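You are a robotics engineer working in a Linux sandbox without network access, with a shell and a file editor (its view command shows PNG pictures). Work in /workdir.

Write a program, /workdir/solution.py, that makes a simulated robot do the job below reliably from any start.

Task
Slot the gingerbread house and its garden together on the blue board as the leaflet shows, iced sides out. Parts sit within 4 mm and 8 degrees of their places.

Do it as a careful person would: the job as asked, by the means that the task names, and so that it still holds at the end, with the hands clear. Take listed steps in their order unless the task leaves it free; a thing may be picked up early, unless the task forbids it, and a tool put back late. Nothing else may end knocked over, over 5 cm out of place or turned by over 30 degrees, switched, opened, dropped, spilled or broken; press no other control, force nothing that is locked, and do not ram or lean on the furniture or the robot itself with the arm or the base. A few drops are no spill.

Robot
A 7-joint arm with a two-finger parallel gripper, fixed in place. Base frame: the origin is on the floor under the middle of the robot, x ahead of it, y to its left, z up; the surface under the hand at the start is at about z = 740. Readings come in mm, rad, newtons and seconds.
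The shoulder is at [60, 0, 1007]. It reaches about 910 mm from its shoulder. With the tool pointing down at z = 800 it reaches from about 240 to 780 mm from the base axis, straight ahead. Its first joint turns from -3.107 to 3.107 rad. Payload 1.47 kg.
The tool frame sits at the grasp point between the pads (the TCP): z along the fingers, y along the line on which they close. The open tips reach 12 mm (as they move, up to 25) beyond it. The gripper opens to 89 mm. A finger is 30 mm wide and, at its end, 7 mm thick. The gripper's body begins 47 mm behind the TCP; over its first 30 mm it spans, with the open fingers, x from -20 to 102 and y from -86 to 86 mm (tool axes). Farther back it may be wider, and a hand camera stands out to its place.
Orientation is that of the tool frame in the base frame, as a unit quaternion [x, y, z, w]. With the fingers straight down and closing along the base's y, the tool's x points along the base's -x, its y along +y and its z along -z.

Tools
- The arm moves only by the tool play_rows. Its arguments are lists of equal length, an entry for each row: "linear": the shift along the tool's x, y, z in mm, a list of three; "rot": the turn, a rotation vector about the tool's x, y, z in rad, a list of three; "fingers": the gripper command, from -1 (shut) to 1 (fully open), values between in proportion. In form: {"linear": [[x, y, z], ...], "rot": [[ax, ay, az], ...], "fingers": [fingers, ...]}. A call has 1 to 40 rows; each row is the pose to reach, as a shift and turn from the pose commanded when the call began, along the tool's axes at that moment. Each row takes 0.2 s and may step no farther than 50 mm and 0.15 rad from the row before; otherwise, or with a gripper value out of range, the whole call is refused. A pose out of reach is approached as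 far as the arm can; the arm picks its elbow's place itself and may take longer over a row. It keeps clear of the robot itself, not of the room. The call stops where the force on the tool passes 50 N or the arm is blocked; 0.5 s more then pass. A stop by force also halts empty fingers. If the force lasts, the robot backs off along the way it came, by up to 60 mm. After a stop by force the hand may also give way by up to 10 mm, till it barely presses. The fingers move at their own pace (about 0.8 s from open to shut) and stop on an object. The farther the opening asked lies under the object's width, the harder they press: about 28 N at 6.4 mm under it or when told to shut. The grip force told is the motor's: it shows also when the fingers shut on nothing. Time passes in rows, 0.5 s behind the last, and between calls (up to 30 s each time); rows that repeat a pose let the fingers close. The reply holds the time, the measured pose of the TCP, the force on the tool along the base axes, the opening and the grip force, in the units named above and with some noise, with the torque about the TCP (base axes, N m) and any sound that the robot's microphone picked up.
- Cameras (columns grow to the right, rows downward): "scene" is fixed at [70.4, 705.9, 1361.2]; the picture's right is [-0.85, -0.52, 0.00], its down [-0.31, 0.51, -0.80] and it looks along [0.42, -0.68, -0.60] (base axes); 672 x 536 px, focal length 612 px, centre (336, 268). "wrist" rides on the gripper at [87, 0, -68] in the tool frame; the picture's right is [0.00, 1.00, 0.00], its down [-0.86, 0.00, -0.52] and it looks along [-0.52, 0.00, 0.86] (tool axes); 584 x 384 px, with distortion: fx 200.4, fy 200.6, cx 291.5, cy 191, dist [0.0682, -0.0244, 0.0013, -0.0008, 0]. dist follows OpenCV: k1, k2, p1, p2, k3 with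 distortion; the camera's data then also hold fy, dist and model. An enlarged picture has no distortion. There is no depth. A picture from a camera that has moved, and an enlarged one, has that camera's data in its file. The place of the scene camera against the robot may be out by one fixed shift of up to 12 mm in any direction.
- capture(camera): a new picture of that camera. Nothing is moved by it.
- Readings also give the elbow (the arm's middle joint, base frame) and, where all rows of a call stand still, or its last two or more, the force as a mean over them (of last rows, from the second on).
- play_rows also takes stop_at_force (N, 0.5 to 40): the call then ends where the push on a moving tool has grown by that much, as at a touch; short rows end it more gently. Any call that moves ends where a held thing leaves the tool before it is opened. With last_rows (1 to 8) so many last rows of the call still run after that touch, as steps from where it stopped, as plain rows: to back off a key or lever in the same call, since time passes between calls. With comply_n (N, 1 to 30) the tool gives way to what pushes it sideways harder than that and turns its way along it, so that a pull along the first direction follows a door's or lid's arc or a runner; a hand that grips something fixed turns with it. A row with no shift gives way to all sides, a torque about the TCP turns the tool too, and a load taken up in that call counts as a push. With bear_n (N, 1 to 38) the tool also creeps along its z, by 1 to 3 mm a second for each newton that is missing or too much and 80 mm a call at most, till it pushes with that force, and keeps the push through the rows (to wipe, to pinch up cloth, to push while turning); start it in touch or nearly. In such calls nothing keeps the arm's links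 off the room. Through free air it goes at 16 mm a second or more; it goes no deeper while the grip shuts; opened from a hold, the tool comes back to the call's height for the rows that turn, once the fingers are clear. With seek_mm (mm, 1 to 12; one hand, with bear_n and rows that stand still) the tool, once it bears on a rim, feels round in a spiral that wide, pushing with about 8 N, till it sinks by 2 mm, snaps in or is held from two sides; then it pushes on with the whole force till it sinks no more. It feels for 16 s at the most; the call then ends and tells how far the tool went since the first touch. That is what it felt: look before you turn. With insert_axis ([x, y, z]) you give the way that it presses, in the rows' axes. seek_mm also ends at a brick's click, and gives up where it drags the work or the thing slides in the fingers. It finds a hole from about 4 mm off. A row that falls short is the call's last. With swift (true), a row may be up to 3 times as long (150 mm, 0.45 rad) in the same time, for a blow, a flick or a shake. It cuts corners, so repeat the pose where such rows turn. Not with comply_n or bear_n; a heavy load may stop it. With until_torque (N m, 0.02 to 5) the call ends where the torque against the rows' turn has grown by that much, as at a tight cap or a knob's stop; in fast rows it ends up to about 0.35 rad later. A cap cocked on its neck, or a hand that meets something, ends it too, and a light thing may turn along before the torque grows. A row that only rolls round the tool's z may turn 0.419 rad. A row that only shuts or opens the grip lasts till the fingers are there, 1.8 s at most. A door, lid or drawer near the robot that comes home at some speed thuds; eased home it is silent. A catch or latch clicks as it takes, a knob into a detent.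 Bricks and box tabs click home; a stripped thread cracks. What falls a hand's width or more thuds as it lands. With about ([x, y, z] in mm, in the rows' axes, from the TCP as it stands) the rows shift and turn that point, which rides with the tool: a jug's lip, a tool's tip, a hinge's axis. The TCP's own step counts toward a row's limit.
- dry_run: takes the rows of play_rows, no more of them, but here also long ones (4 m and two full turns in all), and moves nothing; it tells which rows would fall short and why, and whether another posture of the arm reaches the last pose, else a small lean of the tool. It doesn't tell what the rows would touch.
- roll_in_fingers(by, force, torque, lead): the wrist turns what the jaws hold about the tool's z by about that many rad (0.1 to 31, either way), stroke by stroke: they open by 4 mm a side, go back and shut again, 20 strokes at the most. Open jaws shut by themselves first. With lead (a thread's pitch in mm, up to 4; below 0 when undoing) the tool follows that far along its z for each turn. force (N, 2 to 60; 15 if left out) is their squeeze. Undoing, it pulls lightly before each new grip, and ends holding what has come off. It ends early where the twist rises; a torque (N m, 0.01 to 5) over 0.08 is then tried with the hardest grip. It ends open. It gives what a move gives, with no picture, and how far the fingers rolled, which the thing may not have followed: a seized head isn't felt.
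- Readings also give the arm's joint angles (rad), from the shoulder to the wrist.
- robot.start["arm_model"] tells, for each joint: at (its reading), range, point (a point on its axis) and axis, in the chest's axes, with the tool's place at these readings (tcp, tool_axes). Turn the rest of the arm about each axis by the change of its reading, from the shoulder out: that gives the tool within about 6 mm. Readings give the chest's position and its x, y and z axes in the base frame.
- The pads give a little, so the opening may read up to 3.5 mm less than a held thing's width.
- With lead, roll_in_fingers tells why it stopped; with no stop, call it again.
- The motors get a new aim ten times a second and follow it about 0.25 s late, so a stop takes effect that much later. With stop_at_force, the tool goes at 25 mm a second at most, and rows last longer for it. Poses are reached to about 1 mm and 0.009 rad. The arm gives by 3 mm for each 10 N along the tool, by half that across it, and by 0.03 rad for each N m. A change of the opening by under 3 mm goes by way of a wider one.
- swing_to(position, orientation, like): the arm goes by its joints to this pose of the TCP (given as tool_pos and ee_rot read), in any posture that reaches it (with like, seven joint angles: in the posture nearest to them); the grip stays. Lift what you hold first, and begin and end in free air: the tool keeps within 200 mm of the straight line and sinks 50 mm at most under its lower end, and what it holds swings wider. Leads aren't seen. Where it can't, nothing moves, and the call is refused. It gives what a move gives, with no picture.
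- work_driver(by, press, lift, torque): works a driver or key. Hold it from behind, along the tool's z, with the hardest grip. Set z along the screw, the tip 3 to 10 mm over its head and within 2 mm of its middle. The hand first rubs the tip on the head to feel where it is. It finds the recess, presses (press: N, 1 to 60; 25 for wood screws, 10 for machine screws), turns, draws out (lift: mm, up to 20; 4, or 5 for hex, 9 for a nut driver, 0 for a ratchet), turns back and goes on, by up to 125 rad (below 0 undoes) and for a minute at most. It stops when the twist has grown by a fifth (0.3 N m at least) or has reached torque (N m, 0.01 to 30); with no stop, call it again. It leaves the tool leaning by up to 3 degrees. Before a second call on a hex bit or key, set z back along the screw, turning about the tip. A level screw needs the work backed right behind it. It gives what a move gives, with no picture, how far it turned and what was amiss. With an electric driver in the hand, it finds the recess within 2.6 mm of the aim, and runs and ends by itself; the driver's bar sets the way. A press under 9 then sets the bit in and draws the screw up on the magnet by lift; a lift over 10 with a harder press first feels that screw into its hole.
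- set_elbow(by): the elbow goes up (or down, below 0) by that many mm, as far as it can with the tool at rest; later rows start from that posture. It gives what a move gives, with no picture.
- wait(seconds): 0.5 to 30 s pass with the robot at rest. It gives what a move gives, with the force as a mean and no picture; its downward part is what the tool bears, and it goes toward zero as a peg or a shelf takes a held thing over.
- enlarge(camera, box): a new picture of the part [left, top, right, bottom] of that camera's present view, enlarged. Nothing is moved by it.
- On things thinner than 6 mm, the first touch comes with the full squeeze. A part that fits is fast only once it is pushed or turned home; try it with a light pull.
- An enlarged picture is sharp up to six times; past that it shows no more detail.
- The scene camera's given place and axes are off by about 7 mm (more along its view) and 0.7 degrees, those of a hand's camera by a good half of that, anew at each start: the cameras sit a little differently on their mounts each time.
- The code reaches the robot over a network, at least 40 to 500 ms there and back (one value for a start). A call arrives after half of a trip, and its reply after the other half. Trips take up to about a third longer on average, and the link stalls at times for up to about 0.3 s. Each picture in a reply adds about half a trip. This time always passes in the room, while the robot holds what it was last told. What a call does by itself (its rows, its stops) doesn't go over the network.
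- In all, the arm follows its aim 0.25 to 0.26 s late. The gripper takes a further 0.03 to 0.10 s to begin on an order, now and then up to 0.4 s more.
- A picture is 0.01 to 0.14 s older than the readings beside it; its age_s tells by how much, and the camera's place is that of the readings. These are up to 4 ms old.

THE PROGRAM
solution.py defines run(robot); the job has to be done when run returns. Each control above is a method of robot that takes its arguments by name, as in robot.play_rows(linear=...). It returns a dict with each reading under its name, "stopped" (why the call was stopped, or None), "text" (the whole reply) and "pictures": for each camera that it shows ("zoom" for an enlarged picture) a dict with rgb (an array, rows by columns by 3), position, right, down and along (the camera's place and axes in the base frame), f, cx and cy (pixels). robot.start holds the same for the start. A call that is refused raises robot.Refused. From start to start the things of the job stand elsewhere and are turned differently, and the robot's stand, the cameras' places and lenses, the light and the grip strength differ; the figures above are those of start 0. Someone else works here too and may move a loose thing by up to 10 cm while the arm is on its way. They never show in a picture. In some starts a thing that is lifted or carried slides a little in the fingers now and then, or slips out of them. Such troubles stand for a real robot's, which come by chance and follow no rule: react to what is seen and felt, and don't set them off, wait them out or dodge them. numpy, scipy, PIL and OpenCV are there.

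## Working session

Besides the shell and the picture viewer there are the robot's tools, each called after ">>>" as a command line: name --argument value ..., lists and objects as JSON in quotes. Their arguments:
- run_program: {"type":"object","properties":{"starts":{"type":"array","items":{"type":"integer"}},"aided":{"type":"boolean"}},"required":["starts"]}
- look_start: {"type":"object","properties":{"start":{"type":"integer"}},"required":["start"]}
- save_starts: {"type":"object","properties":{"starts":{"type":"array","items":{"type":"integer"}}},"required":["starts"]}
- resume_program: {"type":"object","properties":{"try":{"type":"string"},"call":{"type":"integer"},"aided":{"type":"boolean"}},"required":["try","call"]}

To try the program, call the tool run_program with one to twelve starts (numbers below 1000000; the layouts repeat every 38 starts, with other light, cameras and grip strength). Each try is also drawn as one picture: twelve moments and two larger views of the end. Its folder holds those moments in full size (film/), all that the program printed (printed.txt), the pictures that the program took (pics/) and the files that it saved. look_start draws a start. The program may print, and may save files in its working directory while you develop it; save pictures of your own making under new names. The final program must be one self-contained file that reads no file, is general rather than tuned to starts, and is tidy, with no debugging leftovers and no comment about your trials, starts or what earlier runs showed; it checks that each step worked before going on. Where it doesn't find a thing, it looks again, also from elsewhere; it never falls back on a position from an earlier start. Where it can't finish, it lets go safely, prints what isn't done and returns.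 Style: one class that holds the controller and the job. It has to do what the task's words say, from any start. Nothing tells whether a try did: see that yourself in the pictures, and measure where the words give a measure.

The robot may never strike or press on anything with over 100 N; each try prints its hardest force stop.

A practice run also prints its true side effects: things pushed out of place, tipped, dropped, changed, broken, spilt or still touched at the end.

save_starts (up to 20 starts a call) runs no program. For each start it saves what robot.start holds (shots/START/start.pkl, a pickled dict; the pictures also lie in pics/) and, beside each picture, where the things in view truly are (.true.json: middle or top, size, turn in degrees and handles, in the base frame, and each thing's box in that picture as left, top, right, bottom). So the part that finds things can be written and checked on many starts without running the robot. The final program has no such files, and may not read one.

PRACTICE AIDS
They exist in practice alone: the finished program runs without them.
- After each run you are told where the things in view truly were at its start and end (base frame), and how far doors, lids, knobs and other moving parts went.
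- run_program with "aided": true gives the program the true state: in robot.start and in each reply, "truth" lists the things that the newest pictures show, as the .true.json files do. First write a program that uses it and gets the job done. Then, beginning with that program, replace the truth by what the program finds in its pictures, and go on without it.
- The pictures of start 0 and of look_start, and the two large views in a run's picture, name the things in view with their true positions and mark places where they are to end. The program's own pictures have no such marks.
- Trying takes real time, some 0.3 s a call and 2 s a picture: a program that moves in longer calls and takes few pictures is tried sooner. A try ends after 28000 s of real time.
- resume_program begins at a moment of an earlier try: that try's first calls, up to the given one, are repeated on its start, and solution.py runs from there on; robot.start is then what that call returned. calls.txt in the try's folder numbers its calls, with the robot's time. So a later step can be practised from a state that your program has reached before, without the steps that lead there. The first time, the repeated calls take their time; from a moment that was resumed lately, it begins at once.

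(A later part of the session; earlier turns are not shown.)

```bash
cd /workdir; sed -n 420,808p src/h_job.py
```

```text
                 else find_solid(views, grouped(thing, riders), known, self.table))
        if found is None:
            return False
        before, thing.pose, thing.base = thing.pose, found, None
        self.carry_along(thing, before)
        self.note_ground(thing)
        return True

    def find(self, views, kind):
        """Adds one more thing of a kind, if it shows in the views."""
        thing = make_thing(kind, np.eye(4))
        known, self.things = self.things, [*self.things, thing, *rack_parts(thing)]
        if not self.locate(views, thing):
            self.things = known
        return self.things is not known

    def find_all(self, views, kinds):
        """Finds things of these kinds, with more rounds of views as long as some are missing. Returns those."""
        for more in SURVEYS:
            if kinds:
                seen = views if views and more is SURVEYS[0] else list(self.survey(*more))
                kinds = [kind for kind in kinds if not self.find(seen, kind)]
        return kinds

    def require(self, views, kinds):
        if missing := self.find_all(views, kinds):
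            raise RuntimeError(f"the {' and the '.join(missing)} can't be found")

    def calibrate(self, views):
        """Finds where the hand's camera really sits, and with that the board, the known racks and the table."""
        bases = [thing for thing in self.things if not is_part(thing)]
        wholes = [grouped(base, self.riders(base)) for base in bases]
        for whole in wholes:
            whole.pose = shift(*whole.pose[:3, 3]) @ turn("z", bearing_of(whole.pose[:, 0]))
        free = [loose(self.mount, (4, 4, 8, 0.6, 0.6, 0.6), np.eye(4))]
        free += [loose(whole, (20, 20, 20, 0.1, 0.1, 3)) for whole in wholes]
        fit(views, free, [thing for thing in self.things if thing.kind == "leaflet"], 16)
        if wholes[0].support < 0.6:
            raise RuntimeError("the board didn't show as it should")
        self.table = wholes[0].pose[2, 3] - 12
        for base, whole in zip(bases, wholes):
            before, base.pose = base.pose, whole.pose
            base.pose[2, 3] = self.table + (12 if base is self.board else 10)
            self.carry_along(base, before)

    def calibrate_tripod(self, views):
        """Finds where the room's camera really stands, from the board and the racks."""
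        wholes = [grouped(base, self.riders(base)) for base in self.things if not is_part(base)]
        for chosen, doubt in ((wholes[:1], 40), (wholes, 8)):
            free = [loose(self.tripod, (10, 10, 12, 0.7, 0.7, 0.7))] + [loose(whole, [0.01] * 6) for whole in chosen]
            fit(views, free, wholes, doubt)
        self.tripod.trusted = wholes[0].support > 0.7

    def get_bearings(self):
        views, side_views = [], []
        self.things, self.tripod.trusted = [], True
        for view in self.survey(*SURVEYS[0]):
            views.append(view)
            side_views += self.side_views()
        self.things += filter(None, [find_leaflet(views, self.table)])
        self.require(views, ["board"])
        self.board = self.things[-1]
        corners = apply(self.board.pose, box_corners(np.array([[(-110, -80, 0), (110, 80, 0)]])))
        close = [self.look(corners, slanted(self.board.pose[:3, 3], bearing, slope), 300)
                 for bearing, slope in ((-90, 0.6), (0, 0.6), (90, 0.6), (180, 0.05))]
        self.calibrate(views + close)
        self.require(views, list(SLOTS))
        self.calibrate(views + close)
        self.calibrate_tripod(side_views)
        self.find_all(views, ["roof", "roof", "lollipop", "lollipop"])

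    def examine_base(self, base):
        """Measures the board or a rack from above. Returns the views."""
        views, riders = [self.look(extent(base, 35), UP, 300)], self.riders(base)
        whole = grouped(base, riders)
        fit(views, [loose(whole, (10, 10, 0.3, 0.05, 0.05, 5))], without(self.things, [base, *riders]), 12)
        before, base.pose, base.latest = base.pose, whole.pose, whole.latest
        self.carry_along(base, before)
        return views

    def examine(self, thing):
        """Measures a part from close by: from two sides, unless it stands untouched in a rack. Returns the views."""
        homeward = np.r_[unit(self.model.points[1, :2] - thing.pose[:2, 3]), 0]
        if thing.kind == "lollipop":
            toward, along = UP, thing.pose[:3, 2]
        else:
            face = (thing.pose @ plate_frame(thing.kind))[:3, 1]
            toward = along = UP + face * np.sign(face @ (UP + 0.25 * homeward))
        across = unit(np.cross(along + 0.1 * homeward, UP))
        racked = thing.base and thing.base is not self.board and not (thing.lost or thing.handled)
        points = extent(thing, 35 if thing.base or thing.lost else 15)
        views = [self.look(points, unit(toward) + aside * across) for aside in ((0,) if racked else (-0.45, 0.45))]
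        spread = ANYHOW if thing.kind == "lollipop" else STANDING if racked else LET_GO
        self.measure(views, thing.base, [loose(thing, spread)], 6)
        if thing.kind == "lollipop" and not thing.base:
            rolled = fit_lollipop(views, thing.pose[:3, 3], without(self.things, [thing]), self.table)
            if rolled.support > thing.support:
                thing.pose, thing.support, thing.latest = rolled.pose, rolled.support, rolled.latest
        return views

    def search(self, views, thing):
        """Looks from all sides at the spots where some views suggest a part. Tells whether it was found there."""
        known, size = without(self.things, [thing]), np.ptp(bounds(thing.mesh), axis=0).max()
        for spot in likely_spots(views, thing, known, self.table):
            points = spot + box_corners(np.array([[(-1, -1, -0.3), (1, 1, 0.3)]])) * (25 + size / 2)
            close = [self.look(points, slanted(spot, bearing, 0.7)) for bearing in (135, 45, -45, -135)]
            found = (fit_lollipop(close, spot, known, self.table) if thing.kind == "lollipop"
                     else fit_plate(close, thing, spot, known, self.table))
            if found.support > 0.55:
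                thing.pose, thing.base = found.pose, None
                self.note_ground(thing)
                return True
        return False

    def track_down(self, thing):
        """Finds a lost thing again: where it was, else anywhere on the table."""
        views = self.examine(thing) if is_part(thing) else self.examine_base(thing)
        found = thing.latest > 0.65
        for more in SURVEYS:
            if found:
                break
            latest = list(self.survey(*more))
            views += latest
            if is_part(thing):
                found = self.search(views, thing)
            elif self.locate(latest, thing):
                self.examine_base(thing)
                found = thing.latest > 0.65
        if not found:
            raise RuntimeError(f"the {thing.kind} can't be found")
        thing.lost = False

    def check_icing(self, view, thing):
        """Turns the pose of a part round if its iced side isn't the one supposed."""
        if HANDLING[thing.kind].symmetry == 360:
            share, area = icing_share(view, thing, self.things)
            if area > 300 and (share > 0.012) != (thing.pose[:3, 1] @ (camera(view) - thing.pose)[:3, 3] < 0):
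                thing.pose = thing.pose @ turn("z", 180)

    def inspect(self, thing):
        """Measures a part that is to be taken. Returns the views."""
        if thing.lost:
            self.track_down(thing)
        views = self.examine(thing)
        if thing.base:
            thing.base.lost = thing.latest < 0.6
        self.expect(thing, 0.6 if thing.base else 0.45)
        self.check_icing(views[0], thing)
        return views

    # ------------------------------------------------------------ handling

    def pick(self, thing, views, plan):
        thing.handled = True
        self.swing(plan.pick.top, plan.pick.joints)
        self.set_fingers(plan.grasp.opening)
        self.come_down(plan.pick.hover)
        views = views + [self.picture(extent(thing, 15))]
        self.measure(views, None, [loose(thing, STANDING)], 3)
        if thing.base:
            thing.base.lost = thing.latest < 0.45
        self.expect(thing, 0.45 if thing.base else 0.25)
        grasp = grasps(thing, rescue=True)[plan.index]
        thing.failed_grips.append(grasp.grip)       # until the part is lifted
        contact = self.tool @ inverse(views[-1].tool) @ grasp.tool
        hover, close = (shift(*grasp.lift * share) @ contact @ grasp.back for share in (1, 0.1))
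        self.follow([hover, close, contact], (10, 5, 2), stop_at_force=5)
        if gap_between(self.aim, contact)[0] > 2.5:
            self.withdraw(self.aim @ grasp.back, hover)
            raise RuntimeError(f"the fingers met something on the way to the {thing.kind}")
        standing = grasp.tool @ grasp.grip
        if grasp.sink:
            self.follow([shift(*-grasp.sink * standing[:3, 2]) @ contact], 1, stop_at_force=2)
            grasp.grip = inverse(self.aim) @ contact @ grasp.grip
        self.set_fingers(max(grasp.width - GENTLE, NARROWEST_GENTLE) if thing.kind == "door" else 0.0)
        if self.reply["gripper_force"] < 1.5 or not grasp.width / 2 < self.reply["grip_width"] < grasp.width + 3:
            self.set_fingers(grasp.opening)
            self.withdraw(self.aim @ grasp.back, hover)
            raise RuntimeError(f"the fingers didn't shut on the {thing.kind}")
        self.source = SimpleNamespace(base=thing.base, goal=standing, put=plan.pick, grasp=grasp,
                                      width=self.reply["grip_width"])
        self.held, self.grip, self.target, thing.base = thing, grasp.grip, plan, None
        self.withdraw(shift(*grasp.lift) @ contact)
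        thing.failed_grips.pop()

    def shove(self, thing, plan):
        """Pushes a part along with the shut fingers, until it meets something at the most."""
        self.swing(plan.top, plan.joints)
        self.set_fingers(0.0)
        self.come_down(plan.hover)
        self.follow([plan.start, shift(*plan.way) @ plan.start], 4, stop_at_force=4)
        thing.pose, thing.lost = shift(*(self.tool - plan.start)[:2, 3]) @ thing.pose, True
        self.withdraw(shift(*3 * UP - 5 * unit(plan.way)) @ self.aim)

    def let_go(self, plan, place, *way_out):
        self.held.pose, self.held.base = place, plan.base
        self.held = self.grip = None
        self.set_fingers(plan.grasp.release)
        self.withdraw(*(stop @ plan.grasp.back for stop in (self.aim, *way_out)))

    def lay_down(self, plan):
        """Lowers the held part at a plan's goal until it touches, and lets it go."""
        contact = plan.goal @ inverse(self.grip)
        up = uphill(contact)
        self.swing(plan.put.top, plan.put.joints)
        self.come_down(shift(*60 * up) @ contact)
        self.follow([shift(*15 * up) @ contact, contact], (5, 2), stop_at_force=3)
        self.held.lost = True
        self.let_go(plan, plan.goal, shift(*60 * up) @ contact)

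    def mates(self, kind):
        """The placed parts that a kind of part slots into, with their places."""
        return [(thing, STEPS[step][1]) for step, thing in self.placed.items() if thing.kind == HANDLING[kind].mate]

    def line_up(self, base, seat):
        """Measures the held part, which may have slid, against a seat in the board or a rack.

        Returns the part's goal and the pose to command for it.
        """
        thing, mates = self.held, self.mates(self.held.kind) if base is self.board else []
        thing.pose = self.tool @ self.grip
        points = np.r_[extent(thing, 8), extent(make_thing(thing.kind, base.pose @ seat), 45)]
        view = self.picture(points)
        views = self.side_views(points) + [view]
        thing.pose = view.tool @ self.grip
        downward = -uphill(view.tool)
        slid = (self.grip - self.source.grasp.grip)[:3, 3] @ view.tool[:3, :3].T @ downward
        shift_fit(views, thing, self.things, np.outer(np.arange(-2 * round(slid / 2) - 2, 36 - slid, 2), downward), 1)
        spread = ((2, 0.5, 2, 2, 8, 2) if base is not self.board
                  else (1, 0.3, 1, 1, 1, 1) if thing.kind in ("roof", "lollipop") else (1, 0.3, 1, 0.3, 1, 0.3))
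        self.measure(views, base, [loose(thing, spread, view.tool)] + [loose(mate, SEATED) for mate, _ in mates], 5)
        self.grip = inverse(view.tool) @ thing.pose
        if thing.kind == "lollipop":
            self.grip = as_far_as_taken(self.grip, self.source.grasp.grip, self.lens())
        self.expect(base, 0.65 if base is self.board else 0.4)
        if thing.support < 0.3:
            raise RuntimeError(f"the {thing.kind} doesn't show in the fingers as it should")
        goal = base.pose @ seat
        drifts = [mate_drift(mate, base.pose @ place, goal) for mate, place in mates]
        if thing.kind != "door" and drifts:
            goal = shift(*np.mean(drifts, axis=0)) @ goal
        return goal, self.tool @ inverse(view.tool) @ goal @ inverse(self.grip)

    def slot_in(self, plan):
        """Takes the held part to a plan's goal in the board or a rack, and lets it go once it is in."""
        thing, handling, base = self.held, HANDLING[self.held.kind], plan.base
        seat, home = inverse(base.pose) @ plan.goal, handling.home if base is self.board else 7
        self.swing(plan.put.top, plan.put.joints)
        goal, contact = self.line_up(base, seat)
        self.come_down(shift(*entry_offsets(thing.kind, goal)[-1]) @ contact)
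        for aside in FEELING:
            goal, contact = self.line_up(base, seat)
            axis, contact = goal[:3, 2], shift(*goal[:3, :2] @ aside) @ contact
            entry, hover = (shift(*offset) @ contact for offset in entry_offsets(thing.kind, goal))
            slid = max(0, axis @ (contact[:3, 3] - (goal @ inverse(self.source.grasp.grip))[:3, 3]))
            way = [hover, entry] + [shift(*axis * depth) @ contact for depth in (handling.entry - 5, 5, -1 - slid)]
            self.follow(way, (5, 3, 2, 5, 1.5), stop_at_force=handling.push)
            way_out = [stop for stop in (entry, hover) if (stop - self.tool)[:3, 3] @ axis > 0]
            if (self.tool - contact)[:3, 3] @ axis > home:
                contact = self.line_up(base, seat)[1]
            if (self.tool - contact)[:3, 3] @ axis <= home:
                return self.let_go(plan, goal, *way_out)
            self.glide(way_out, 8)
        raise RuntimeError(f"the {thing.kind} wouldn't go in")

    def put_back(self):
        """Returns the held part to where it was taken from, to be gripped in another way next time."""
        self.held.failed_grips.append(self.source.grasp.grip)
        self.withdraw()
        if self.source.base and self.source.base is not self.board:
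            try:
                return self.slot_in(self.source)
            except RuntimeError as trouble:
                print("Putting it back:", trouble)
                self.withdraw()
        if self.held:
            self.lay_down(self.source)

    # ------------------------------------------------------------ the steps

    def fetch(self, step):
        """Picks up a part for a step, by way of the table and a rack if need be. Returns the plan for it."""
        kind, place = STEPS[step]
        if sum(thing.kind == kind for thing in self.things) < sum(each == kind for each, _ in STEPS[:step + 1]):
            self.find_all([], [kind])
        spare = [thing for thing in without(self.things, self.placed.values()) if thing.kind == kind]
        for thing in sorted(spare, key=lambda thing: not thing.handled):
            for _ in range(4):
                views = self.inspect(thing)
                plan = self.plan_move(thing, place)
                if plan is None:
                    if thing.base or not (plan := self.plan_shove(thing)):
                        break
                    self.shove(thing, plan)
                    continue
                self.pick(thing, views, plan)
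                if plan.base is self.board:
                    return plan
                if plan.base:
                    self.slot_in(plan)
                else:
                    self.lay_down(plan)
        raise RuntimeError(f"no {kind} can be reached")

    def sits(self, step, thing):
        """Looks whether a part sits in the place of a step; when in doubt, from a second side too."""
        views = []
        for aside in (0, 1):
            place = self.board.pose @ STEPS[step][1]
            outward = {"roof": 0.3 * place[:3, 2], "lollipop": -self.board.pose[:3, 1]}.get(thing.kind, -place[:3, 1])
            points = np.r_[extent(make_thing(thing.kind, place), 10), extent(self.board, 0)]
            view = self.look(points, UP + 0.8 * outward + 0.5 * aside * unit(np.cross(outward, UP)), 280)
            views += self.side_views(points) + [view]
            thing.pose = turned_like(thing.kind, place, thing.pose)
            shift_fit(views, thing, self.things, seating_errors(thing.kind, place), 2.5)
            mates = [loose(mate, SEATED) for mate, _ in self.mates(thing.kind)]
            self.measure(views, self.board, [loose(thing, LET_GO)] + mates, 5)
            self.expect(self.board, 0.65)
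            if thing.support > 0.55:
                self.check_icing(view, thing)
            distance, angle = misfit(thing, self.board.pose @ STEPS[step][1])
            if thing.support > 0.55 and distance < 3.5 + aside / 2 and angle < 7 + aside:
                return True
        thing.lost = thing.support < 0.55
        return False

    def do_step(self, step):
        kind = STEPS[step][0]
        for thing in without(self.riders(self.board), self.placed.values()):
            if thing.kind == kind and self.sits(step, thing):
                break
        else:
            plan, thing = self.fetch(step), self.held
            self.slot_in(plan)
            if not self.sits(step, thing):
                raise RuntimeError(f"the {kind} doesn't sit in its place")
        self.placed[step] = thing

    def review(self):
        """Looks at the whole from two sides, and takes the parts that no longer sit off the list of placed ones."""
        points = np.r_[extent(self.board, 0), extent(self.board, -40) + 140 * UP]
        views = [self.look(points, UP + 0.7 * side * self.board.pose[:3, :2].sum(axis=1), 300) for side in (1, -1)]
        self.measure(views, self.board, [loose(thing, LET_GO) for thing in self.placed.values()], 4)
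        self.expect(self.board, 0.65)
        doubtful = [step for step, thing in self.placed.items()
                    if thing.support < 0.55 or misfit(thing, self.board.pose @ STEPS[step][1])[0] > 3.5]
        for step in doubtful:
            if not self.sits(step, self.placed[step]):
                del self.placed[step]

    def clear_hand(self):
        if self.held:
            self.put_back()
        self.withdraw()

    def persist(self, name, action, *arguments):
        """Does something; as long as it goes wrong, sets things right and tries again. Tells whether it worked."""
        for _ in range(TRIES):
            try:
                self.clear_hand()
                for thing in self.things:
                    if thing.lost:
                        self.track_down(thing)
                action(*arguments)
                return True
            except (RuntimeError, ValueError, IndexError, cv2.error, self.robot.Refused) as trouble:
                print(f"{name}: {trouble}")
        return False

    def missing(self):
        return [step for step in range(len(STEPS)) if step not in self.placed]

    def build(self):
        going = self.persist("Looking round", self.get_bearings)
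        for _ in range(3):
            if going and self.missing():
                going = (all(self.persist(f"Part {step + 1}", self.do_step, step) for step in self.missing())
                         and self.persist("Looking it over", self.review))
        if self.missing():
            for thing in self.things:
                thing.lost = False
            self.persist("Letting go", self.clear_hand)
            print("Not in place:", ", ".join(STEPS[step][0] for step in self.missing()))
        else:
            print("The house and its garden stand.")


def run(robot):
    HouseBuilder(robot).build()
```

```bash
cd /workdir; cat src/g_steps.py; cat src/d_hand.py
```

```text
# ---------------------------------------------------------------- the leaflet's steps, and how to hold each part

STEPS = [
    ("wall", shift(-70, 22) @ turn("z", -90)),
    ("wall", shift(10, 22) @ turn("z", 90)),
    ("gable", shift(-30, -18)),
    ("gable", shift(-30, 62) @ turn("z", 180)),
    ("door", shift(-30, -26.5)),
    ("ridge", shift(-30, 22, 80) @ turn("z", 90)),
    ("roof", shift(-30 - PEG[0], 22, PEG[1]) @ turn("y", -SLOPE)),
    ("roof", shift(-30 + PEG[0], 22, PEG[1]) @ turn("y", SLOPE)),
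    ("short tree", shift(86, 35)),
    ("tall tree", shift(86, 35) @ turn("z", 90)),
    ("lollipop", shift(-66, -68, STICK_LENGTH)),
    ("lollipop", shift(6, -68, STICK_LENGTH)),
    ("fence", shift(76, -66)),
]

# width, opening: between the pads, holding it and clear of it. tips: height of the fingertips on the part.
# entry: height over its place at which it first meets something. home: the height from which it drops home by itself.
# push: the most that it is pushed with. symmetry: the turn that leaves it the same. mate: what else it slots into.
Handling = namedtuple("Handling", "width opening tips entry home push symmetry mate")
HANDLING = {
    "wall": Handling(7, 21, 40, 12, 7, 10, 360, None),
    "gable": Handling(7, 21, 60, 68, 20, 10, 360, "wall"),
    "door": Handling(30, 38, 18.5, 12, 6, 6, 360, "gable"),
    "ridge": Handling(7, 21, 27, 20, 3.5, 10, 180, "gable"),
    "roof": Handling(21, 33, 10.5, 13.5, 3.5, 5, 180, "gable"),
    "short tree": Handling(7, 21, 25, 12, 7, 10, 180, None),
    "tall tree": Handling(7, 21, 64, 60, 20, 8, 180, "short tree"),
    "lollipop": Handling(2 * BALL_RADIUS, 33, 0, 16, 8, 4, 15, None),
    "fence": Handling(7, 21, 16, 12, 7, 10, 360, None),
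}

# Where a part can be let go: in the board or a rack or, with no base, on the table.
Goal = namedtuple("Goal", "pose cost base")

# Where a plate is guided as it goes in: from what height, over what length, and with how much play.
GUIDES = {"wall": (0, 10, 1), "gable": (35, 33, 2), "ridge": (6, 11, 1.8), "short tree": (0, 10, 1),
          "tall tree": (31, 27, 1.8), "fence": (0, 10, 1)}

# Opposite edges by which a flat part can be held: their distance, the room that the fingers may be given, the
# closing line's turn from x, and points (x, z) midway between them.
OUTSIDE, IN_SLOT = (11, 4), (2,)
EDGES = {
    "wall": [(68, OUTSIDE, 90, [(0, 34), (-20, 34), (20, 34), (-54, 34), (54, 34)]),
             (71, IN_SLOT, 0, [(0, 44), (0, 54)]),
             (13.5, IN_SLOT, 0, list(product((-51.25, 51.25), (44, 54))))],
    "gable": [(71, IN_SLOT, 0, [(0, 15), (0, 23), (0, 27)]),
              (15.5, IN_SLOT, 0, list(product((-52.25, 52.25), (15, 23, 27))))],
    "door": [(30, OUTSIDE, 0, [(0, 7), (0, 16), (0, 24), (0, 31)]), (50, OUTSIDE, 90, [(0, 25)])],
    "ridge": [(24, (12,), 0, [(0, 48), (0, 54)]), (68, OUTSIDE, 90, [(0, 34)]),
              (36, OUTSIDE, 90, [(-32, 18), (32, 18)])],
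    "roof": [(76, OUTSIDE, 0, [(0, 0), (0, -25), (0, 25), (0, -50), (0, 50)])],
    "short tree": [(52, (12,), 0, [(0, 30)]), (60, OUTSIDE, 0, [(0, 7)]), (60, OUTSIDE, 90, [(-10, 30), (10, 30)])],
    "tall tree": [(52, (12,), 0, [(0, 30)]), (60, OUTSIDE, 0, [(0, 7)]), (40, (14, 6), 0, [(0, 52)])],
    "fence": [(72, OUTSIDE, 0, [(0, 10), (0, 20), (0, 26)]),
              (40, OUTSIDE, 90, [(-27, 20), (-9, 20), (9, 20), (27, 20)])],
}


def pinch(tilt, pad_x, pad_z=25.0):
    """The tool pointing down, tilted about its closing line (camera up), with a point of its pads at the origin."""
    return turn("y", tilt) @ DOWN @ shift(-pad_x, 0, -pad_z)


def uphill(tool):
    """The steepest way up between the pads."""
    return unit(UP - tool[2, 1] * tool[:3, 1])


def face_holds(kind, face):
    """Yields holds on a plate's two faces from all round its rim; face is a set of points that fills its outline."""
    for angle, aside, depth in product(range(0, 360, 15), (0, -18, 18, -36, 36), (26, 14)):
        axes = shift(*face.mean(axis=0)) @ turn("y", angle) @ shift(aside)
        x, _, z = apply(inverse(axes), face).T
        z = z[np.abs(x) < 15]
        if len(z) and (z > z.max() - depth).sum() > 50:
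            cost = np.hypot(aside, z.max() - depth) / 40 + 10 / depth + 8 * (kind == "door")
            yield axes @ shift(z=z.max() - depth) @ pinch(0, 0), cost, 7, 17, 0


def edge_holds(kind, face):
    """Yields holds on opposite edges of a plate, with the fingertips a small gap short of its far face."""
    for width, rooms, angle, points in EDGES[kind]:
        leans = product(range(0, 61, 15), (0, -12, 12, -24, 24) if rooms is OUTSIDE else (0,))
        for (x, z), side, yaw, (tilt, roll), gap in product(points, (-90, 90), (-90, 90), leans, (-4, 1, 2.2)):
            across, deep = np.abs(turn("z", roll)[:2, :2]) @ (width, 7)
            axes = shift(x, 0, z) @ turn("y", angle) @ turn("x", side) @ turn("z", yaw) @ turn("x", roll)
            tool = axes @ shift(z=gap - deep / 2) @ pinch(tilt, -16 * (tilt > 0), tip_depth(across))
            cost = 1 + np.linalg.norm((x, 0, z) - face.mean(axis=0)) / 30 + max(gap / 4, 2 * gap - 2) + abs(roll) / 8
            yield from ((tool, cost + 3 / room, across, across + room, 14) for room in rooms if across + room <= WIDEST)


@lru_cache
def rescue_holds(kind):
    """Holds on a flat part that has fallen, in its own frame: (tool, cost, width, opening, way back along the tool)."""
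    frame = plate_frame(kind)
    face = np.insert(lattice((-70, -70), (70, 110), 2).reshape(-1, 2), 1, 0, axis=1)
    face = face[cast(moved(MESHES[kind], inverse(frame)), (0, 9000, 0), face - (0, 9000, 0))[0] < np.inf]
    return [(frame @ tool, *rest) for tool, *rest in [*face_holds(kind, face), *edge_holds(kind, face)]]


def untwisted(thing):
    """A part's pose; that of a lollipop is spun about its stick, till its y is level."""
    if thing.kind != "lollipop":
        return thing.pose
    tilt = np.degrees(np.arccos(np.clip(thing.pose[2, 2], -1, 1)))
    return shift(*thing.pose[:3, 3]) @ turn("z", bearing_of(thing.pose[:, 2])) @ turn("y", tilt)


def grasps(thing, rescue):
    """The ways to grip a part as it stands; for a rescue also those that only do to set it down elsewhere."""
    handling, at, found = HANDLING[thing.kind], untwisted(thing), []

    def add(tool, cost, width=handling.width, opening=handling.opening, back=0, seat=at, lift=None, twin_cost=0.0,
            sink=0):
        release = min(opening, handling.opening) if lift is None else opening
        lift = (seat[:3, 2] if seat[2, 2] > 0.7 else UP) if lift is None else lift
        for each, extra in ((tool, 0.0), (tool @ turn("z", 180), twin_cost)):
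            found.append(SimpleNamespace(tool=each, grip=inverse(each) @ seat, width=width, opening=opening,
                                         release=release, lift=60 * lift, back=shift(z=-back), cost=cost + extra,
                                         sink=sink))

    if thing.kind == "lollipop":
        ball = shift(*at[:3, 3]) @ turn("z", bearing_of(at[:, 2]))
        for skew, tilt in product((-12, 12, *range(-75, 90, 25), 90, -120, 120, -150, 150, 180), range(-48, 57, 8)):
            # In a tight spot the ball is taken nearer to the pads' corners.
            for outward, opening in ((0, 33), (3, 28)):
                hold = pinch(tilt, -(9.7 + outward) * np.sign(tilt), 18.7 + outward - 2 * (tilt == 0))
                add(ball @ turn("z", skew) @ hold, abs(skew) / 25 * (at[2, 2] <= 0.7) + 2 * outward, opening=opening)
        # Where the ball lies against something: by the stick, or with one finger higher than the other.
        for along, tilt in product((24, 31, 38), (0, -12, 12, -24, 24)):
            stick = pose(apply(at, (0, 0, -along)), ball[:3, :3])
            add(stick @ pinch(tilt, -10 * np.sign(tilt), 21.5 + abs(tilt) / 12), 4, 5, 12)
        for skew, roll in product((0, -12, 12, -25, 25), (-14, 14)):
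            add(ball @ turn("z", skew) @ turn("x", roll) @ pinch(0, 0, 21.6), 6 + abs(skew) / 25, opening=29)
    elif thing.kind == "roof":
        # The sweet on the roof is short, so the fingertips sink on beside it until they touch.
        leans = ((0, 0, 0), (12, -8, 1.5), (24, -11.5, 1.7), (35, -12.5, 2))
        for yaw, (tilt, pad_x, rise) in product(range(0, 360, 15), leans):
            add(at @ turn("z", yaw) @ shift(z=handling.tips + rise) @ pinch(tilt, pad_x), tilt / 8, sink=6)
    elif thing.kind == "door":
        for (tilt, rise), short in product(((17, 0), (24, 2), (31, 4), (38, 7)), (0, 1.2)):
            add(at @ shift(0, 3.5 - short, handling.tips + rise) @ turn("z", 90) @ pinch(-tilt, -16),
                rise / 4 + 2 * short, twin_cost=1.0)
    else:
        # A plate beyond the arm's upright reach is tipped toward it, within the play of its rails.
        for tip, tilt, rise in product((0, -4, 4, -8, 8, -11, 11, -13, 13), (0, -10, 10, -20, 20, -30, 30),
                                       (0, 5, 10) if thing.kind == "wall" else (0,)):
            seat = at @ shift(z=5) @ turn("x", tip) @ shift(z=-5)
            add(seat @ shift(-0.2 * tilt, 0, handling.tips + rise + 0.27 * abs(tilt)) @ pinch(tilt, 0),
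                abs(tilt) / 40 + rise / 10 + abs(tip) / 3, seat=seat,
                opening=handling.opening + 2 * thing.mesh.edges[..., 2].max() * np.sin(np.radians(abs(tip))))
    if rescue and thing.kind in EDGES:
        for tool, cost, width, opening, back in rescue_holds(thing.kind):
            add(at @ tool, 2 + cost, width, opening, back, lift=uphill(at @ tool))
    return found


def as_far_as_taken(grip, taken, lens):
    """A held lollipop's measured pose, but with its stick as far from the camera as when it was taken."""
    side = unit(np.cross(taken[:3, 2], (taken - lens)[:3, 3]))
    axes = pose(taken[:3, 3], np.c_[np.cross(side, taken[:3, 2]), side, taken[:3, 2]])
    change = as_six(inverse(axes) @ grip @ inverse(taken) @ axes)
    return axes @ nudge(change * (0, 1, 1, 1, 0, 0)) @ inverse(axes) @ taken


def shoves(points, bearing, table):
    """Yields poses of the shut hand just behind some points, to push them in one direction, each with a cost."""
    axes = shift(*points[:, :2].mean(axis=0), table) @ turn("z", bearing)
    points = apply(inverse(axes), points)
    for aside, yaw, tilt, roll in product((0, -15, 15, -30, 30), range(0, 360, 45), (0, 20, 40), (0, -20, 20)):
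        lane = points[np.abs(points[:, 1] - aside) < 6]
        if len(lane):
            tool = turn("z", yaw) @ turn("x", roll) @ pinch(tilt, 0)
            tips = apply(tool, list(product((-16, 16), (-7, 7), [tip_depth(0)])))
            rear, front = lane[(lane @ (1, 0, -0.2)).argmin()], tips[(tips @ (1, 0, -0.01)).argmax()]
            start = np.array([rear[0] - 6, aside, max(rear[2] - 4, 2)]) - front
            yield axes @ shift(*start) @ tool, abs(aside) / 15


def rests(kind):
    """The poses in which a part lies on level ground round the origin, with its foot toward +x."""
    if kind == "roof":
        return [np.eye(4)]
    if kind == "lollipop":
        return [shift(z=BALL_RADIUS) @ turn("y", -81) @ turn("z", 180)]
    middle = bounds(MESHES[kind]).mean(axis=0)
    return [shift(z=3.5) @ turn("y", -90) @ turn("z", yaw) @ shift(*-middle) for yaw in (90, -90)]


def as_it_lies(thing):
    """A part turned as it is, but on level ground round the origin."""
    rotation = untwisted(thing)[:3, :3]
    points = thing.mesh.edges[:, 0] @ rotation.T
    return pose(-np.r_[points[:, :2].mean(axis=0), points[:, 2].min()], rotation)


def tipped(mesh, rest, bearing, angle):
    """A pose in which a mesh lies on the ground, raised about its farthest edge in one direction."""
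    axes = turn("z", bearing)
    x, _, z = apply(inverse(axes) @ rest, mesh.edges[:, 0]).T
    hinge = axes @ shift(x[z < z.min() + 4].max(), 0, z.min())
    return hinge @ turn("y", angle) @ inverse(hinge) @ rest


def seats(kind):
    """The poses, against its place, in which a part can be let go, each with a cost.

    Beyond the arm's upright reach a plate goes in tipped, as deep as the play lets it, and slides home by itself.
    """
    found = [(np.eye(4), 0.0)]
    if kind in GUIDES:
        start, length, play = GUIDES[kind]
        for tip in (-3, 3, -5, 5, -7, 7, -9, 9):
            depth = min(length, 0.9 * play / np.tan(np.radians(abs(tip))))
            pivot = start + depth / 2
            found.append((shift(z=pivot + length - depth) @ turn("x", tip) @ shift(z=-pivot), abs(tip)))
    return [(seat @ turn("z", yaw), cost) for seat, cost in found for yaw in range(0, 360, HANDLING[kind].symmetry)]


def entry_offsets(kind, seat):
    """From a part's seat to its entry, and on to where it hovers; the door hovers clear of the gable."""
    entry = HANDLING[kind].entry
    return [seat[:3, :3] @ stop for stop in ((0, 0, entry + 3), (0, -6 * (kind == "door"), entry + 14))]


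def lean(tools):
    """Degrees between a tool's z and straight down."""
    return np.degrees(np.arccos(np.clip(-tools[..., 2, 2], -1, 1)))


def turned_like(kind, place, model):
    """Of the poses that a part's symmetry makes the same as one pose, that which is turned most like another."""
    return min((place @ turn("z", yaw) for yaw in range(0, 360, HANDLING[kind].symmetry)),
               key=lambda each: gap_between(each, model)[1])


def seating_errors(kind, place):
    """The likely offsets of a part that was let go at a place: it may stick on its way in, and a lollipop may lean."""
    leans = [apply(turn("z", bearing), (4, 0, 0)) for bearing in range(0, 360, 60) if kind == "lollipop"]
    return [height * place[:3, 2] for height in np.arange(0, HANDLING[kind].entry + 4, 3)] + leans


def misfit(thing, place):
    """How far (mm, degrees) a part is from a place, taken at its middle. It can't be lower than what bears it."""
    middle, place = bounds(thing.mesh).mean(axis=0), turned_like(thing.kind, place, thing.pose)
    offset, angle = apply(thing.pose, middle) - apply(place, middle), gap_between(thing.pose, place)[1]
    if thing.kind == "lollipop":        # the ball shows best how it leans in its socket
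        aside = (thing.pose - place)[:2, 3]
        offset[:2], angle = 0.6 * aside, np.degrees(np.linalg.norm(aside) / STICK_LENGTH)
    return np.linalg.norm([*offset[:2], max(offset[2], 0)]), angle


def mate_drift(mate, place, goal):
    """How far a placed part is to the side of its place, up where it meets a part that goes to the goal."""
    actual = turned_like(mate.kind, mate.pose, place)
    meeting = (apply(inverse(place), goal[:3, 3])[0], 0, 0.9 * mate.mesh.edges[..., 2].max())
    return np.clip(apply(actual, meeting) - apply(place, meeting), -2, 2) * (1, 1, 0)


# ---------------------------------------------------------------- the hand

DOWN = turn("y", 180)       # the tool with its fingers down and its camera toward the robot
UP = np.array([0.0, 0.0, 1.0])
WIDEST = 89.0


def tip_depth(opening):
    """How far the fingertips reach beyond the TCP."""
    return np.sqrt(55 ** 2 - (opening / 2 - 8.5) ** 2) - 29.6


def hand_boxes(opening):
    """The hand as boxes (lowest and highest corner, tool frame). The first four are the fingers."""
    half, tip = opening / 2, tip_depth(opening)
    wide = 55 + 0.75 * half
    fingers = [((-16, half, tip - 40), (16, half + 7, tip)), ((-9, half, tip - 44), (9, half + 14, tip - 8))]
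    links = [((-14, half + 7, -47), (14, half + 14 + (wide - half - 14) * k / 3, tip - 43 + (k - 1) * (1 - tip) / 3))
             for k in (1, 2, 3)] + [((-14, 0, -75), (14, wide, -47))]
    boxes = [box for low, high in fingers + links
             for box in ((low, high), ((low[0], -high[1], low[2]), (high[0], -low[1], high[2])))]
    return np.array(boxes + [((-26, -51, -80), (26, 51, -47)), ((-38, -51, -160), (38, 51, -80)),
                             ((-58, -17, -122), (-33, 17, -82)), ((-48, -48, -290), (48, 48, -160)),
                             ((72, -28, -101), (110, 28, -62)), ((36, -15, -128), (84, 15, -90))], float)


def hand_mesh(opening, whole=False):
    """The whole hand, or as much of it as its own camera can see."""
    return join([block(*(low + high)[:2] / 2, *(high - low)[:2], low[2], high[2], BLACK)
                 for low, high in hand_boxes(opening)[:None if whole else -5]])


def box_corners(boxes):
    return np.concatenate([np.where(high, boxes[:, 1], boxes[:, 0]) for high in product((False, True), repeat=3)])


HAND_CORNERS = box_corners(hand_boxes(30))


def box_gaps(boxes, points):
    """For each box the least distance to any of some points, along the boxes' axes; 30 mm at the most."""
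    points = points[((points > boxes.min(axis=(0, 1)) - 30) & (points < boxes.max(axis=(0, 1)) + 30)).all(axis=1)]
    return np.maximum(boxes[:, None, 0] - points, points - boxes[:, None, 1]).max(axis=2).min(axis=1, initial=30)


def surface_points(mesh, spacing):
    """Points all over a mesh, closer together along its edges."""
    a, b, c = mesh.triangles.transpose(1, 0, 2)
    areas = np.linalg.norm(np.cross(b - a, c - a), axis=1) / 2
    chance = np.random.default_rng(0)
    faces = chance.choice(len(areas), int(areas.sum() / spacing ** 2), p=areas / areas.sum())
    inner = (mesh.triangles[faces] * chance.dirichlet((1, 1, 1), len(faces))[..., None]).sum(axis=1)
    rims = [np.linspace(p, q, int(2 * np.linalg.norm(q - p) / spacing) + 1, endpoint=False) for p, q in mesh.edges]
    points = np.concatenate([inner, *rims])
    return points[np.unique((2 * points / spacing).round(), axis=0, return_index=True)[1]]


def arm_line(model, joints):
    """The bends of the arm's middle line. It runs round the side of the shoulder, the elbow and the wrist."""
    _, (points,), (axes,) = forward(model, joints)
    asides = ((1, 0), (1, 95), (3, 95), (3, -10), (5, 60), (5, -10), (6, 0))
    return np.array([points[k] - aside * axes[k] for k, aside in asides])


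def arm_mesh(model, joints):
    """The arm's links as thick rods."""
    bends = arm_line(model, joints)
    return join([moved(lathe([(30, -70), (70, -30), (70, length + 30), (30, length + 70)], BLACK, sides=8),
                       pose(a, Rotation.align_vectors([b - a], [UP])[0].as_matrix()))
                 for a, b in zip(bends, bends[1:]) for length in [np.linalg.norm(b - a)]])
```

```bash
cd /workdir; cat src/b_kit.py; cat t5.py; cat src/trace.txt; cat src/drop.txt; cat src/z_dev.py
```

```text
# ---------------------------------------------------------------- the kit

SLOPE = 35.0                      # of the roof, degrees
PEG = np.array([37.6, 77.7])      # foot of a gable's peg (x, z)
BALL_RADIUS, STICK_LENGTH = 11.4, 56.5      # the length is taken from the ball's middle


def gable_outline():
    up, out = (np.array([-np.cos(np.radians(SLOPE)), np.sin(np.radians(SLOPE))]),
               np.array([np.sin(np.radians(SLOPE)), np.cos(np.radians(SLOPE))]))
    peg = [tuple(PEG + a * up + b * out) for a, b in
           ((-4.6, 0), (-4.6, 10), (-2.8, 13.5), (2.8, 13.5), (4.6, 10), (4.6, 0))]
    return [(34, 0), (35.5, 3), (35.5, 35), (44.5, 35), (44.5, 3), (46, 0), (60, 0), (60, 62),
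            *peg, (6, 99.8), (4.4, 96.5), (4.4, 86)]


def board_mesh():
    parts = [slab(260.5, 190.8, 10.3, 4.9, BLUE)]
    rails = [(-30, -33.3, 42, 5)]
    for s in (-1, 1):
        rails += [(-30 + s * 18.4, -27.8, 5, 6), (76, -66 + s * 6.5, 56, 5), (76 + s * 39.3, -66, 5, 12),
                  (86 + s * 33.3, 35, 5, 12)]
        for t in (-1, 1):
            rails += [(-30 + s * 40 + t * 6.5, 22, 5, 54), (-30 + s * 40, 22 + t * 61.3, 12, 5),
                      (86 + s * 16.5, 35 + t * 6.5, 15, 5)]
        parts.append(lathe([(9.2, 0), (7.7, 15.8), (3, 15.8), (3, 0)], WHITE, -30 + s * 36, -68, closed=False))
    return join(parts + [block(x, y, length + 0.8, width + 0.8, 0, 12, WHITE, 1.9) for x, y, length, width in rails])


def rack_mesh(slots, sockets=()):
    rails = [block(x, y + s * 7.2, length, 5, 0, 12, WOOD, 2) for _, x, y, length in slots for s in (-1, 1)]
    return join([block(0, 0, 150, 220, -10, 0, WOOD, 2), *rails,
                 *(lathe([(9, 0), (7, 16)], WOOD, x, y) for x, y in sockets)])


def roof_mesh():
    outline = [(0, -60), (38, -60), (38, 60), (0, 60), (0, 45.3), (5.9, 45.3), (5.9, 34.7), (0, 34.7),
               (0, -34.7), (5.9, -34.7), (5.9, -45.3), (0, -45.3)]
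    half = loft([[(x, y, z) for x, y in outline] for z in (0, 7)], BISCUIT)
    return join([half, moved(half, turn("z", 180)), lathe([(10.5, 7), (10.3, 19.2), (7.6, 24.2), (3, 26)], RED)])


def lollipop_mesh():
    """The ball's middle is the origin and the stick points along -z."""
    borders = (167, 153, 125.6, 108.3, 81, 64, 35, 2)
    bands = [lathe([(BALL_RADIUS * np.sin(t), BALL_RADIUS * np.cos(t)) for t in np.radians(np.linspace(low, high, 3))],
                   RED if k % 2 else WHITE, closed=False) for k, (low, high) in enumerate(zip(borders, borders[1:]))]
    stick = lathe([(1, -STICK_LENGTH), (2.1, 1 - STICK_LENGTH), (2.5, 2.5 - STICK_LENGTH), (2.5, -11)], WHITE, sides=10)
    return join([*bands, stick])


TREE_SIDE = [(30, 0), (30, 14), (21, 30), (26, 30), (15, 52), (20, 52)]

# What stands in the racks: (kind, x, y, length of the rails).
SLOTS = {
    "wall rack": [("wall", 0, -90, 54), ("wall", 0, -33, 54), ("gable", 0, 27.5, 54), ("gable", 0, 88, 54)],
    "garden rack": [("door", -53, -90, 24), ("fence", 30, -90, 52), ("ridge", 0, -33, 52),
                    ("short tree", -40, 27, 44), ("tall tree", 40, 27, 44)],
}

MESHES = {
    "board": board_mesh(),
    "wall rack": rack_mesh(SLOTS["wall rack"]),
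    "garden rack": rack_mesh(SLOTS["garden rack"], [(-36, 85), (36, 85)]),
    "wall": plate([(58, 0), (58, 68), (46, 68), (44.5, 65), (44.5, 34), (35.5, 34), (35.5, 65), (34, 68)], BISCUIT),
    "gable": plate(gable_outline(), BISCUIT),
    "ridge": plate([(34, 0), (35.4, 3.5), (35.4, 6), (44.6, 6), (44.6, 3.5), (46, 0), (54, 0), (54, 36), (12, 36),
                    (12, 60), (15, 60), (15, 68)], BISCUIT),
    "door": plate([(14.9, 0.1), *((14.9 * np.cos(t), 35 + 14.9 * np.sin(t)) for t in np.radians(range(0, 90, 15))),
                   (0, 49.9)], RED),
    "fence": plate([(36, 0), (36, 30), (27, 40), (18, 30), (9, 40), (0, 30)], BISCUIT),
    "short tree": plate([*TREE_SIDE, (15, 60), (6, 60), (4.4, 57), (4.4, 30)], GREEN),
    "tall tree": plate([(4.4, 31), (4.4, 3), (6, 0), *TREE_SIDE, (0, 84)], GREEN),
    "roof": roof_mesh(),
    "lollipop": lollipop_mesh(),
}


def plate_frame(kind):
    """A frame in the middle plane of a flat part, with its y across that plane."""
    return shift(z=3.5) @ turn("x", 90) if kind == "roof" else np.eye(4)
import glob, pickle, time, sys, json
exec(''.join(open(f).read() for f in sorted(glob.glob('/workdir/src/[a-h]_*.py'))))
np.set_printoptions(precision=1, suppress=True, linewidth=200)
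NAMES={'house board':'board','gingerbread side wall':'wall','gingerbread gable':'gable','gingerbread roof panel':'roof','striped lollipop':'lollipop','chimney ridge':'ridge','biscuit door':'door','gingerbread fence':'fence','short tree half':'short tree','tall tree half':'tall tree'}
def layout(s):
    T={}
    for f in glob.glob(f'shots/{s}/pics/*.true.json'):
        d=json.load(open(f)); d=d if isinstance(d,list) else d.get('things',d)
        for x in d: T[(x['name'],tuple(x['centre']))]=x
    things=[]
    for x in T.values():
        k=NAMES.get(x['name']); c=x['centre']; R=turn('z',x['yaw'])
        if x['name']=='biscuit rack': k='wall rack' if x['size'][2]<24 else 'garden rack'
        if k is None: continue
        if k=='lollipop': P=shift(*c)@R@turn('x',x['tilt'])@shift(z=22.5)
        else: P=shift(c[0],c[1],{'board':752,'roof':740}.get(k,750))@R
        things.append(make_thing(k,P))
    for rk in SLOTS:
        if not any(t.kind==rk for t in things):
            for kind,x,y,_ in SLOTS[rk][::-1]:
                c=[t for t in things if t.kind==kind]
                if len(c)==sum(q[0]==kind for q in SLOTS[rk]):
                    t=max(c,key=lambda t:t.pose[:3,3]@t.pose[:3,1]); things.append(make_thing(rk,t.pose@shift(-x,-y))); break
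    racks=[t for t in things if t.kind in SLOTS]
    things=[t for t in things if t.kind in ('board','roof','lollipop',*SLOTS)]+[p for r in racks for p in rack_parts(r)]
    return things
if __name__=='__main__':
  for s in map(int,sys.argv[1:]):
    start=pickle.load(open(f'shots/{s}/start.pkl','rb'))
    B=HouseBuilder(SimpleNamespace(start=start)); B.things=layout(s); B.board=[t for t in B.things if t.kind=='board'][0]
    B.ground=np.array([p for t in B.things for p in apply(t.pose,t.mesh.edges[:,0])[:,:2].tolist()])
    out=[]; done=[]; t0=time.time()
    for kind,place in STEPS:
        c=[t for t in B.things if t.kind==kind and not any(t is d for d in done)]
        if not c: out.append(kind[:4]+':?'); continue
        P=B.board.pose@place; th=c[0]
        t1=time.time(); p=B.plan_move(th,place); tag=''
        if p and p.base is not B.board: tag='STOP%s'%(p.goal[:2,3].round())
        if tag or not p or p.cost>4: out.append(kind[:4]+tag+(':%.1f(%d,%d)'%(p.cost,lean(p.pick.hover),lean(p.put.hover)) if p else ':NONE%s%s'%(th.pose[:3,3].round(),th.pose[:3,2]))+'%.0fs'%(time.time()-t1))
        th.pose=P; done.append(th)
    print(s,B.board.pose[:2,3],round(bearing_of(B.board.pose[:,0])),' '.join(out),'%.0fs'%(time.time()-t0),flush=True)
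for name in ('get_bearings', 'calibrate', 'calibrate_tripod', 'do_step', 'inspect', 'examine', 'examine_base', 'track_down', 'pick', 'lay_down', 'slot_in', 'line_up', 'let_go', 'put_back', 'review'): traced(name)
traced('locate', lambda s, out, views, t: say('  found', out and (t.pose[:3, 3], round(bearing_of(t.pose[:, 0]), 1))))
traced('plan_move', lambda s, p, *a: say('  plan', describe(p)))
traced('search', lambda s, out, views, t: say('  found', out, t.pose[:3, 3], 'normal', (t.pose @ plate_frame(t.kind))[:3, 1], truth_gap(t)))
traced('sits', lambda s, out, step, thing: say('  misfit', out, np.round(misfit(thing, s.board.pose @ STEPS[step][1]), 2)))
_follow = HouseBuilder.follow
def follow(self, poses, step=30.0, **options):
    ok = _follow(self, poses, step, **options)
    if options or len(poses) == 2 and np.allclose(poses[0], poses[1]) and self.opening < 30:
        say('    follow', options, ok, 'err', (self.tool - poses[-1])[:3, 3], 'F', self.reply['ft_force'], 'w', self.reply['grip_width'], self.reply['gripper_force'])
    return ok
HouseBuilder.follow = follow
_shift_fit = shift_fit
def shift_fit(views, thing, others, offsets, doubt):
    before = thing.pose
    _shift_fit(views, thing, others, offsets, doubt)
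    say('    slide %.1f' % ((thing.pose - before)[:3, 3] @ unit(offsets[1] - offsets[0])), truth_gap(thing))

def describe(p):
    return p and f"{p.cost:.1f} to {p.base.kind if p.base else p.goal[:2, 3].round()} w {p.grasp.width} open {p.grasp.opening:.0f} back {p.grasp.back[2, 3]} at {inverse(p.grasp.grip)[:3, 3].round()} lean {lean(p.pick.hover):.0f} {lean(p.put.hover):.0f}"
_icing_share = icing_share
def icing_share(view, thing, others):
    share, area = _icing_share(view, thing, others)
    say('    icing', thing.kind, '%.3f %.0f' % (share, area), 'expected', thing.pose[:3, 1] @ (camera(view) - thing.pose)[:3, 3] < 0)
    return share, area
_fit_plate = fit_plate
def fit_plate(views, thing, spot, known, table):
    t = _fit_plate(views, thing, spot, known, table)
    LOG.setdefault('searches', []).append(dict(views=[v.n for v in views], mount=views[0].mount.pose.copy(), kind=thing.kind, spot=spot, table=table, pose=t.pose,
        known=[(k.kind, k.pose.copy()) for k in known if k.kind != 'leaflet']))
    say('    fit_plate', spot, 'sup %.2f merit %.0f' % (t.support, t.merit), truth_gap(t))
    return t
_plan_move = HouseBuilder.plan_move
def plan_move(self, thing, place):
    if True:
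        LOG.setdefault('plans', []).append(dict(n=STATE.n, things=[(t.kind, t.pose.copy(), tuple(t.mesh) if t.kind == 'leaflet' else None, t is thing) for t in self.things],
            place=place, ground=list(self.ground), table=self.table, model=vars(self.model)))
    return _plan_move(self, thing, place)
HouseBuilder.plan_move = plan_move
traced('plan_shove', lambda s, p, *a: say('  plan shove', p and (p.way, p.start[:3, 3], lean(p.start))))
traced('shove')

DROPS = SimpleNamespace(done=set(), chance=None, share=SHARE)
_slot_in = HouseBuilder.slot_in
def slot_in(self, plan):
    if DROPS.chance is None:
        DROPS.chance = np.random.default_rng(int(self.robot.start['pictures']['scene']['rgb'].sum()) + SEED)
    step, chance = len(self.placed), DROPS.chance
    if plan.base is self.board and step not in DROPS.done:
        DROPS.done.add(step)
        if chance.random() < DROPS.share * (0.3 if step < 4 else 1):
            phase = chance.choice(['lift', 'swing', 'swing', 'top', 'down'])
            drift = np.zeros(3)
            if phase == 'lift':
                self.come_down(shift(z=chance.uniform(0, 70)) @ self.source.put.hover); drift = 12 * UP
            elif phase == 'swing':
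                joints = self.joints + chance.uniform(0.15, 0.8) * (plan.put.joints - self.joints)
                self.swing(forward(self.model, joints)[0][0], joints); drift = 25 * unit((plan.put.top - self.tool)[:3, 3]) * (1, 1, 0)
            else:
                self.swing(plan.put.top, plan.put.joints)
                if phase == 'down': self.come_down(shift(z=chance.uniform(10, 50)) @ plan.put.hover)
            say('DROP', self.held.kind, phase, self.tool[:3, 3])
            rows = [(self.aim[:3, :3].T @ drift * k).tolist() for k in (1, 2, 3)]
            self.opening = self.source.width + 9
            self.robot.play_rows(linear=rows, rot=[[0, 0, 0]] * 3, fingers=[2 * self.opening / WIDEST - 1] * 3)
            self.note(self.robot.wait(seconds=1))
    return _slot_in(self, plan)
HouseBuilder.slot_in = slot_in


# ================================================================ dev only
import pickle, time, traceback, functools
np.set_printoptions(precision=2, suppress=True, linewidth=200)
LOG = dict(calls=[], fits=[])
NAMES = {'house board': 'board', 'gingerbread side wall': 'wall', 'gingerbread gable': 'gable', 'gingerbread roof panel': 'roof',
         'striped lollipop': 'lollipop', 'chimney ridge': 'ridge', 'biscuit door': 'door', 'gingerbread fence': 'fence',
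         'short tree half': 'short tree', 'tall tree half': 'tall tree'}
STATE = SimpleNamespace(time=0.0, n=0, truth=None, rgb=None, builder=None, depth=0)
TRACE = None
_print = print
def say(*a):
    _print(f'[{STATE.n:3d} {STATE.time:5.0f}s]' + ' ' * STATE.depth, *a, flush=True, file=TRACE)
def print(*a):
    _print(f'[{STATE.n}]', *a); say('PRINT', *a)
class Spy:
    def __init__(self, robot):
        self.r, self.start, self.Refused = robot, robot.start, robot.Refused
    def __getattr__(self, name):
        def call(**kw):
            try:
                reply = getattr(self.r, name)(**kw)
            except self.Refused as e:
                say('    REFUSED', name, e, kw if name == 'swing_to' else '', STATE.builder.joints); raise
            STATE.n += 1; STATE.time = reply.get('time', STATE.time)
            if reply.get('truth'): STATE.truth = reply['truth']
            LOG['calls'].append(dict(n=STATE.n, name=name, kw=kw, reply={k: v for k, v in reply.items() if k != 'pictures'}))
            if reply.get('stopped'): say('   ', name, 'STOPPED:', reply['stopped'], '|', reply['tool_pos'], reply['ft_force'], reply['grip_width'])
            for line in reply['text'].split('\n'):
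                if any(w in line.lower() for w in ('sound', 'heard', 'thud', 'click', 'microphone', 'slid', 'slip')): say('    TEXT', line[:200])
            return reply
        return call
def truth_gap(t):
    if not hasattr(t, 'kind'): return ''
    if not STATE.truth or not is_part(t): return f'at {t.pose[:3, 3].round()}'
    c = apply(t.pose, (t.mesh.edges.min(axis=(0, 1)) + t.mesh.edges.max(axis=(0, 1))) / 2)
    T = [np.array(x['centre']) - c for x in STATE.truth if NAMES.get(x['name']) == t.kind]
    return f'truth-fit {min(T, key=np.linalg.norm).round(1)}' if T else ''
def six(T):
    s = as_six(T); return f'{s[:3]} {np.degrees(s[3:])}'
_make_view = make_view
def make_view(picture, mount, hand):
    v = _make_view(picture, mount, hand)
    v.n = STATE.n
    LOG.setdefault('views', {})[v.n] = dict(picture={k: (cv2.imencode('.jpg', x, [cv2.IMWRITE_JPEG_QUALITY, 96, cv2.IMWRITE_JPEG_SAMPLING_FACTOR, cv2.IMWRITE_JPEG_SAMPLING_FACTOR_444])[1] if k == 'rgb' else x) for k, x in picture.items()},
                                          width=STATE.builder.reply['grip_width'], tool=STATE.builder.tool, truth=STATE.truth, hand=tuple(x.astype(np.float32) for x in hand), scene=mount is STATE.builder.tripod)
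    return v
_fit = fit
def fit(views, free, others, doubt):
    before = [p.body.pose.copy() for p in free]
    _fit(views, free, others, doubt)
    if sys._getframe(1).f_code.co_name in ('find_solid', 'fit_lollipop', 'shift_fit', 'fit_plate', 'best_fit'): return
    LOG['fits'].append(dict(n=STATE.n, views=[v.n for v in views], mount=views[-1].mount.pose.copy(), mounts=[v.mount.pose.copy() for v in views],
        free=[(getattr(p.body, 'kind', 'mount'), b, p.body.pose.copy()) for p, b in zip(free, before)],
        others=[(t.kind, t.pose.copy()) for t in others if t.kind != 'leaflet' and all(t is not p.body for p in free)]))
    for p, b in zip(free, before):
        t = p.body
        say('    fit', getattr(t, 'kind', 'mount'), 'moved', six(inverse(b) @ t.pose), 'sup %.2f/%.2f' % (getattr(t, 'support', 0), getattr(t, 'latest', 0)), truth_gap(t))
import sys
def traced(name, after=None):
    f = getattr(HouseBuilder, name)
    @functools.wraps(f)
    def g(self, *a, **k):
        label = ' '.join(str(getattr(x, 'kind', x)) for x in a if hasattr(x, 'kind') or isinstance(x, (int, str)))
        say(name, label); STATE.depth += 1
        try:
            out = f(self, *a, **k)
        except Exception as e:
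            say('!!', name, repr(e)); raise
        finally:
            STATE.depth -= 1
        if after: after(self, out, *a)
        return out
    setattr(HouseBuilder, name, g)
exec(open('/workdir/src/trace.txt').read())
def run(robot):
    global TRACE
    t0 = time.process_time(); TRACE = open('trace.txt', 'w')
    try:
        builder = HouseBuilder.__new__(HouseBuilder); STATE.builder = builder
        builder.__init__(Spy(robot))
        builder.build()
    except Exception:
        traceback.print_exc(file=sys.stdout)
    say('cpu', time.process_time() - t0)
    pickle.dump(LOG, open('log.pkl', 'wb'))
```

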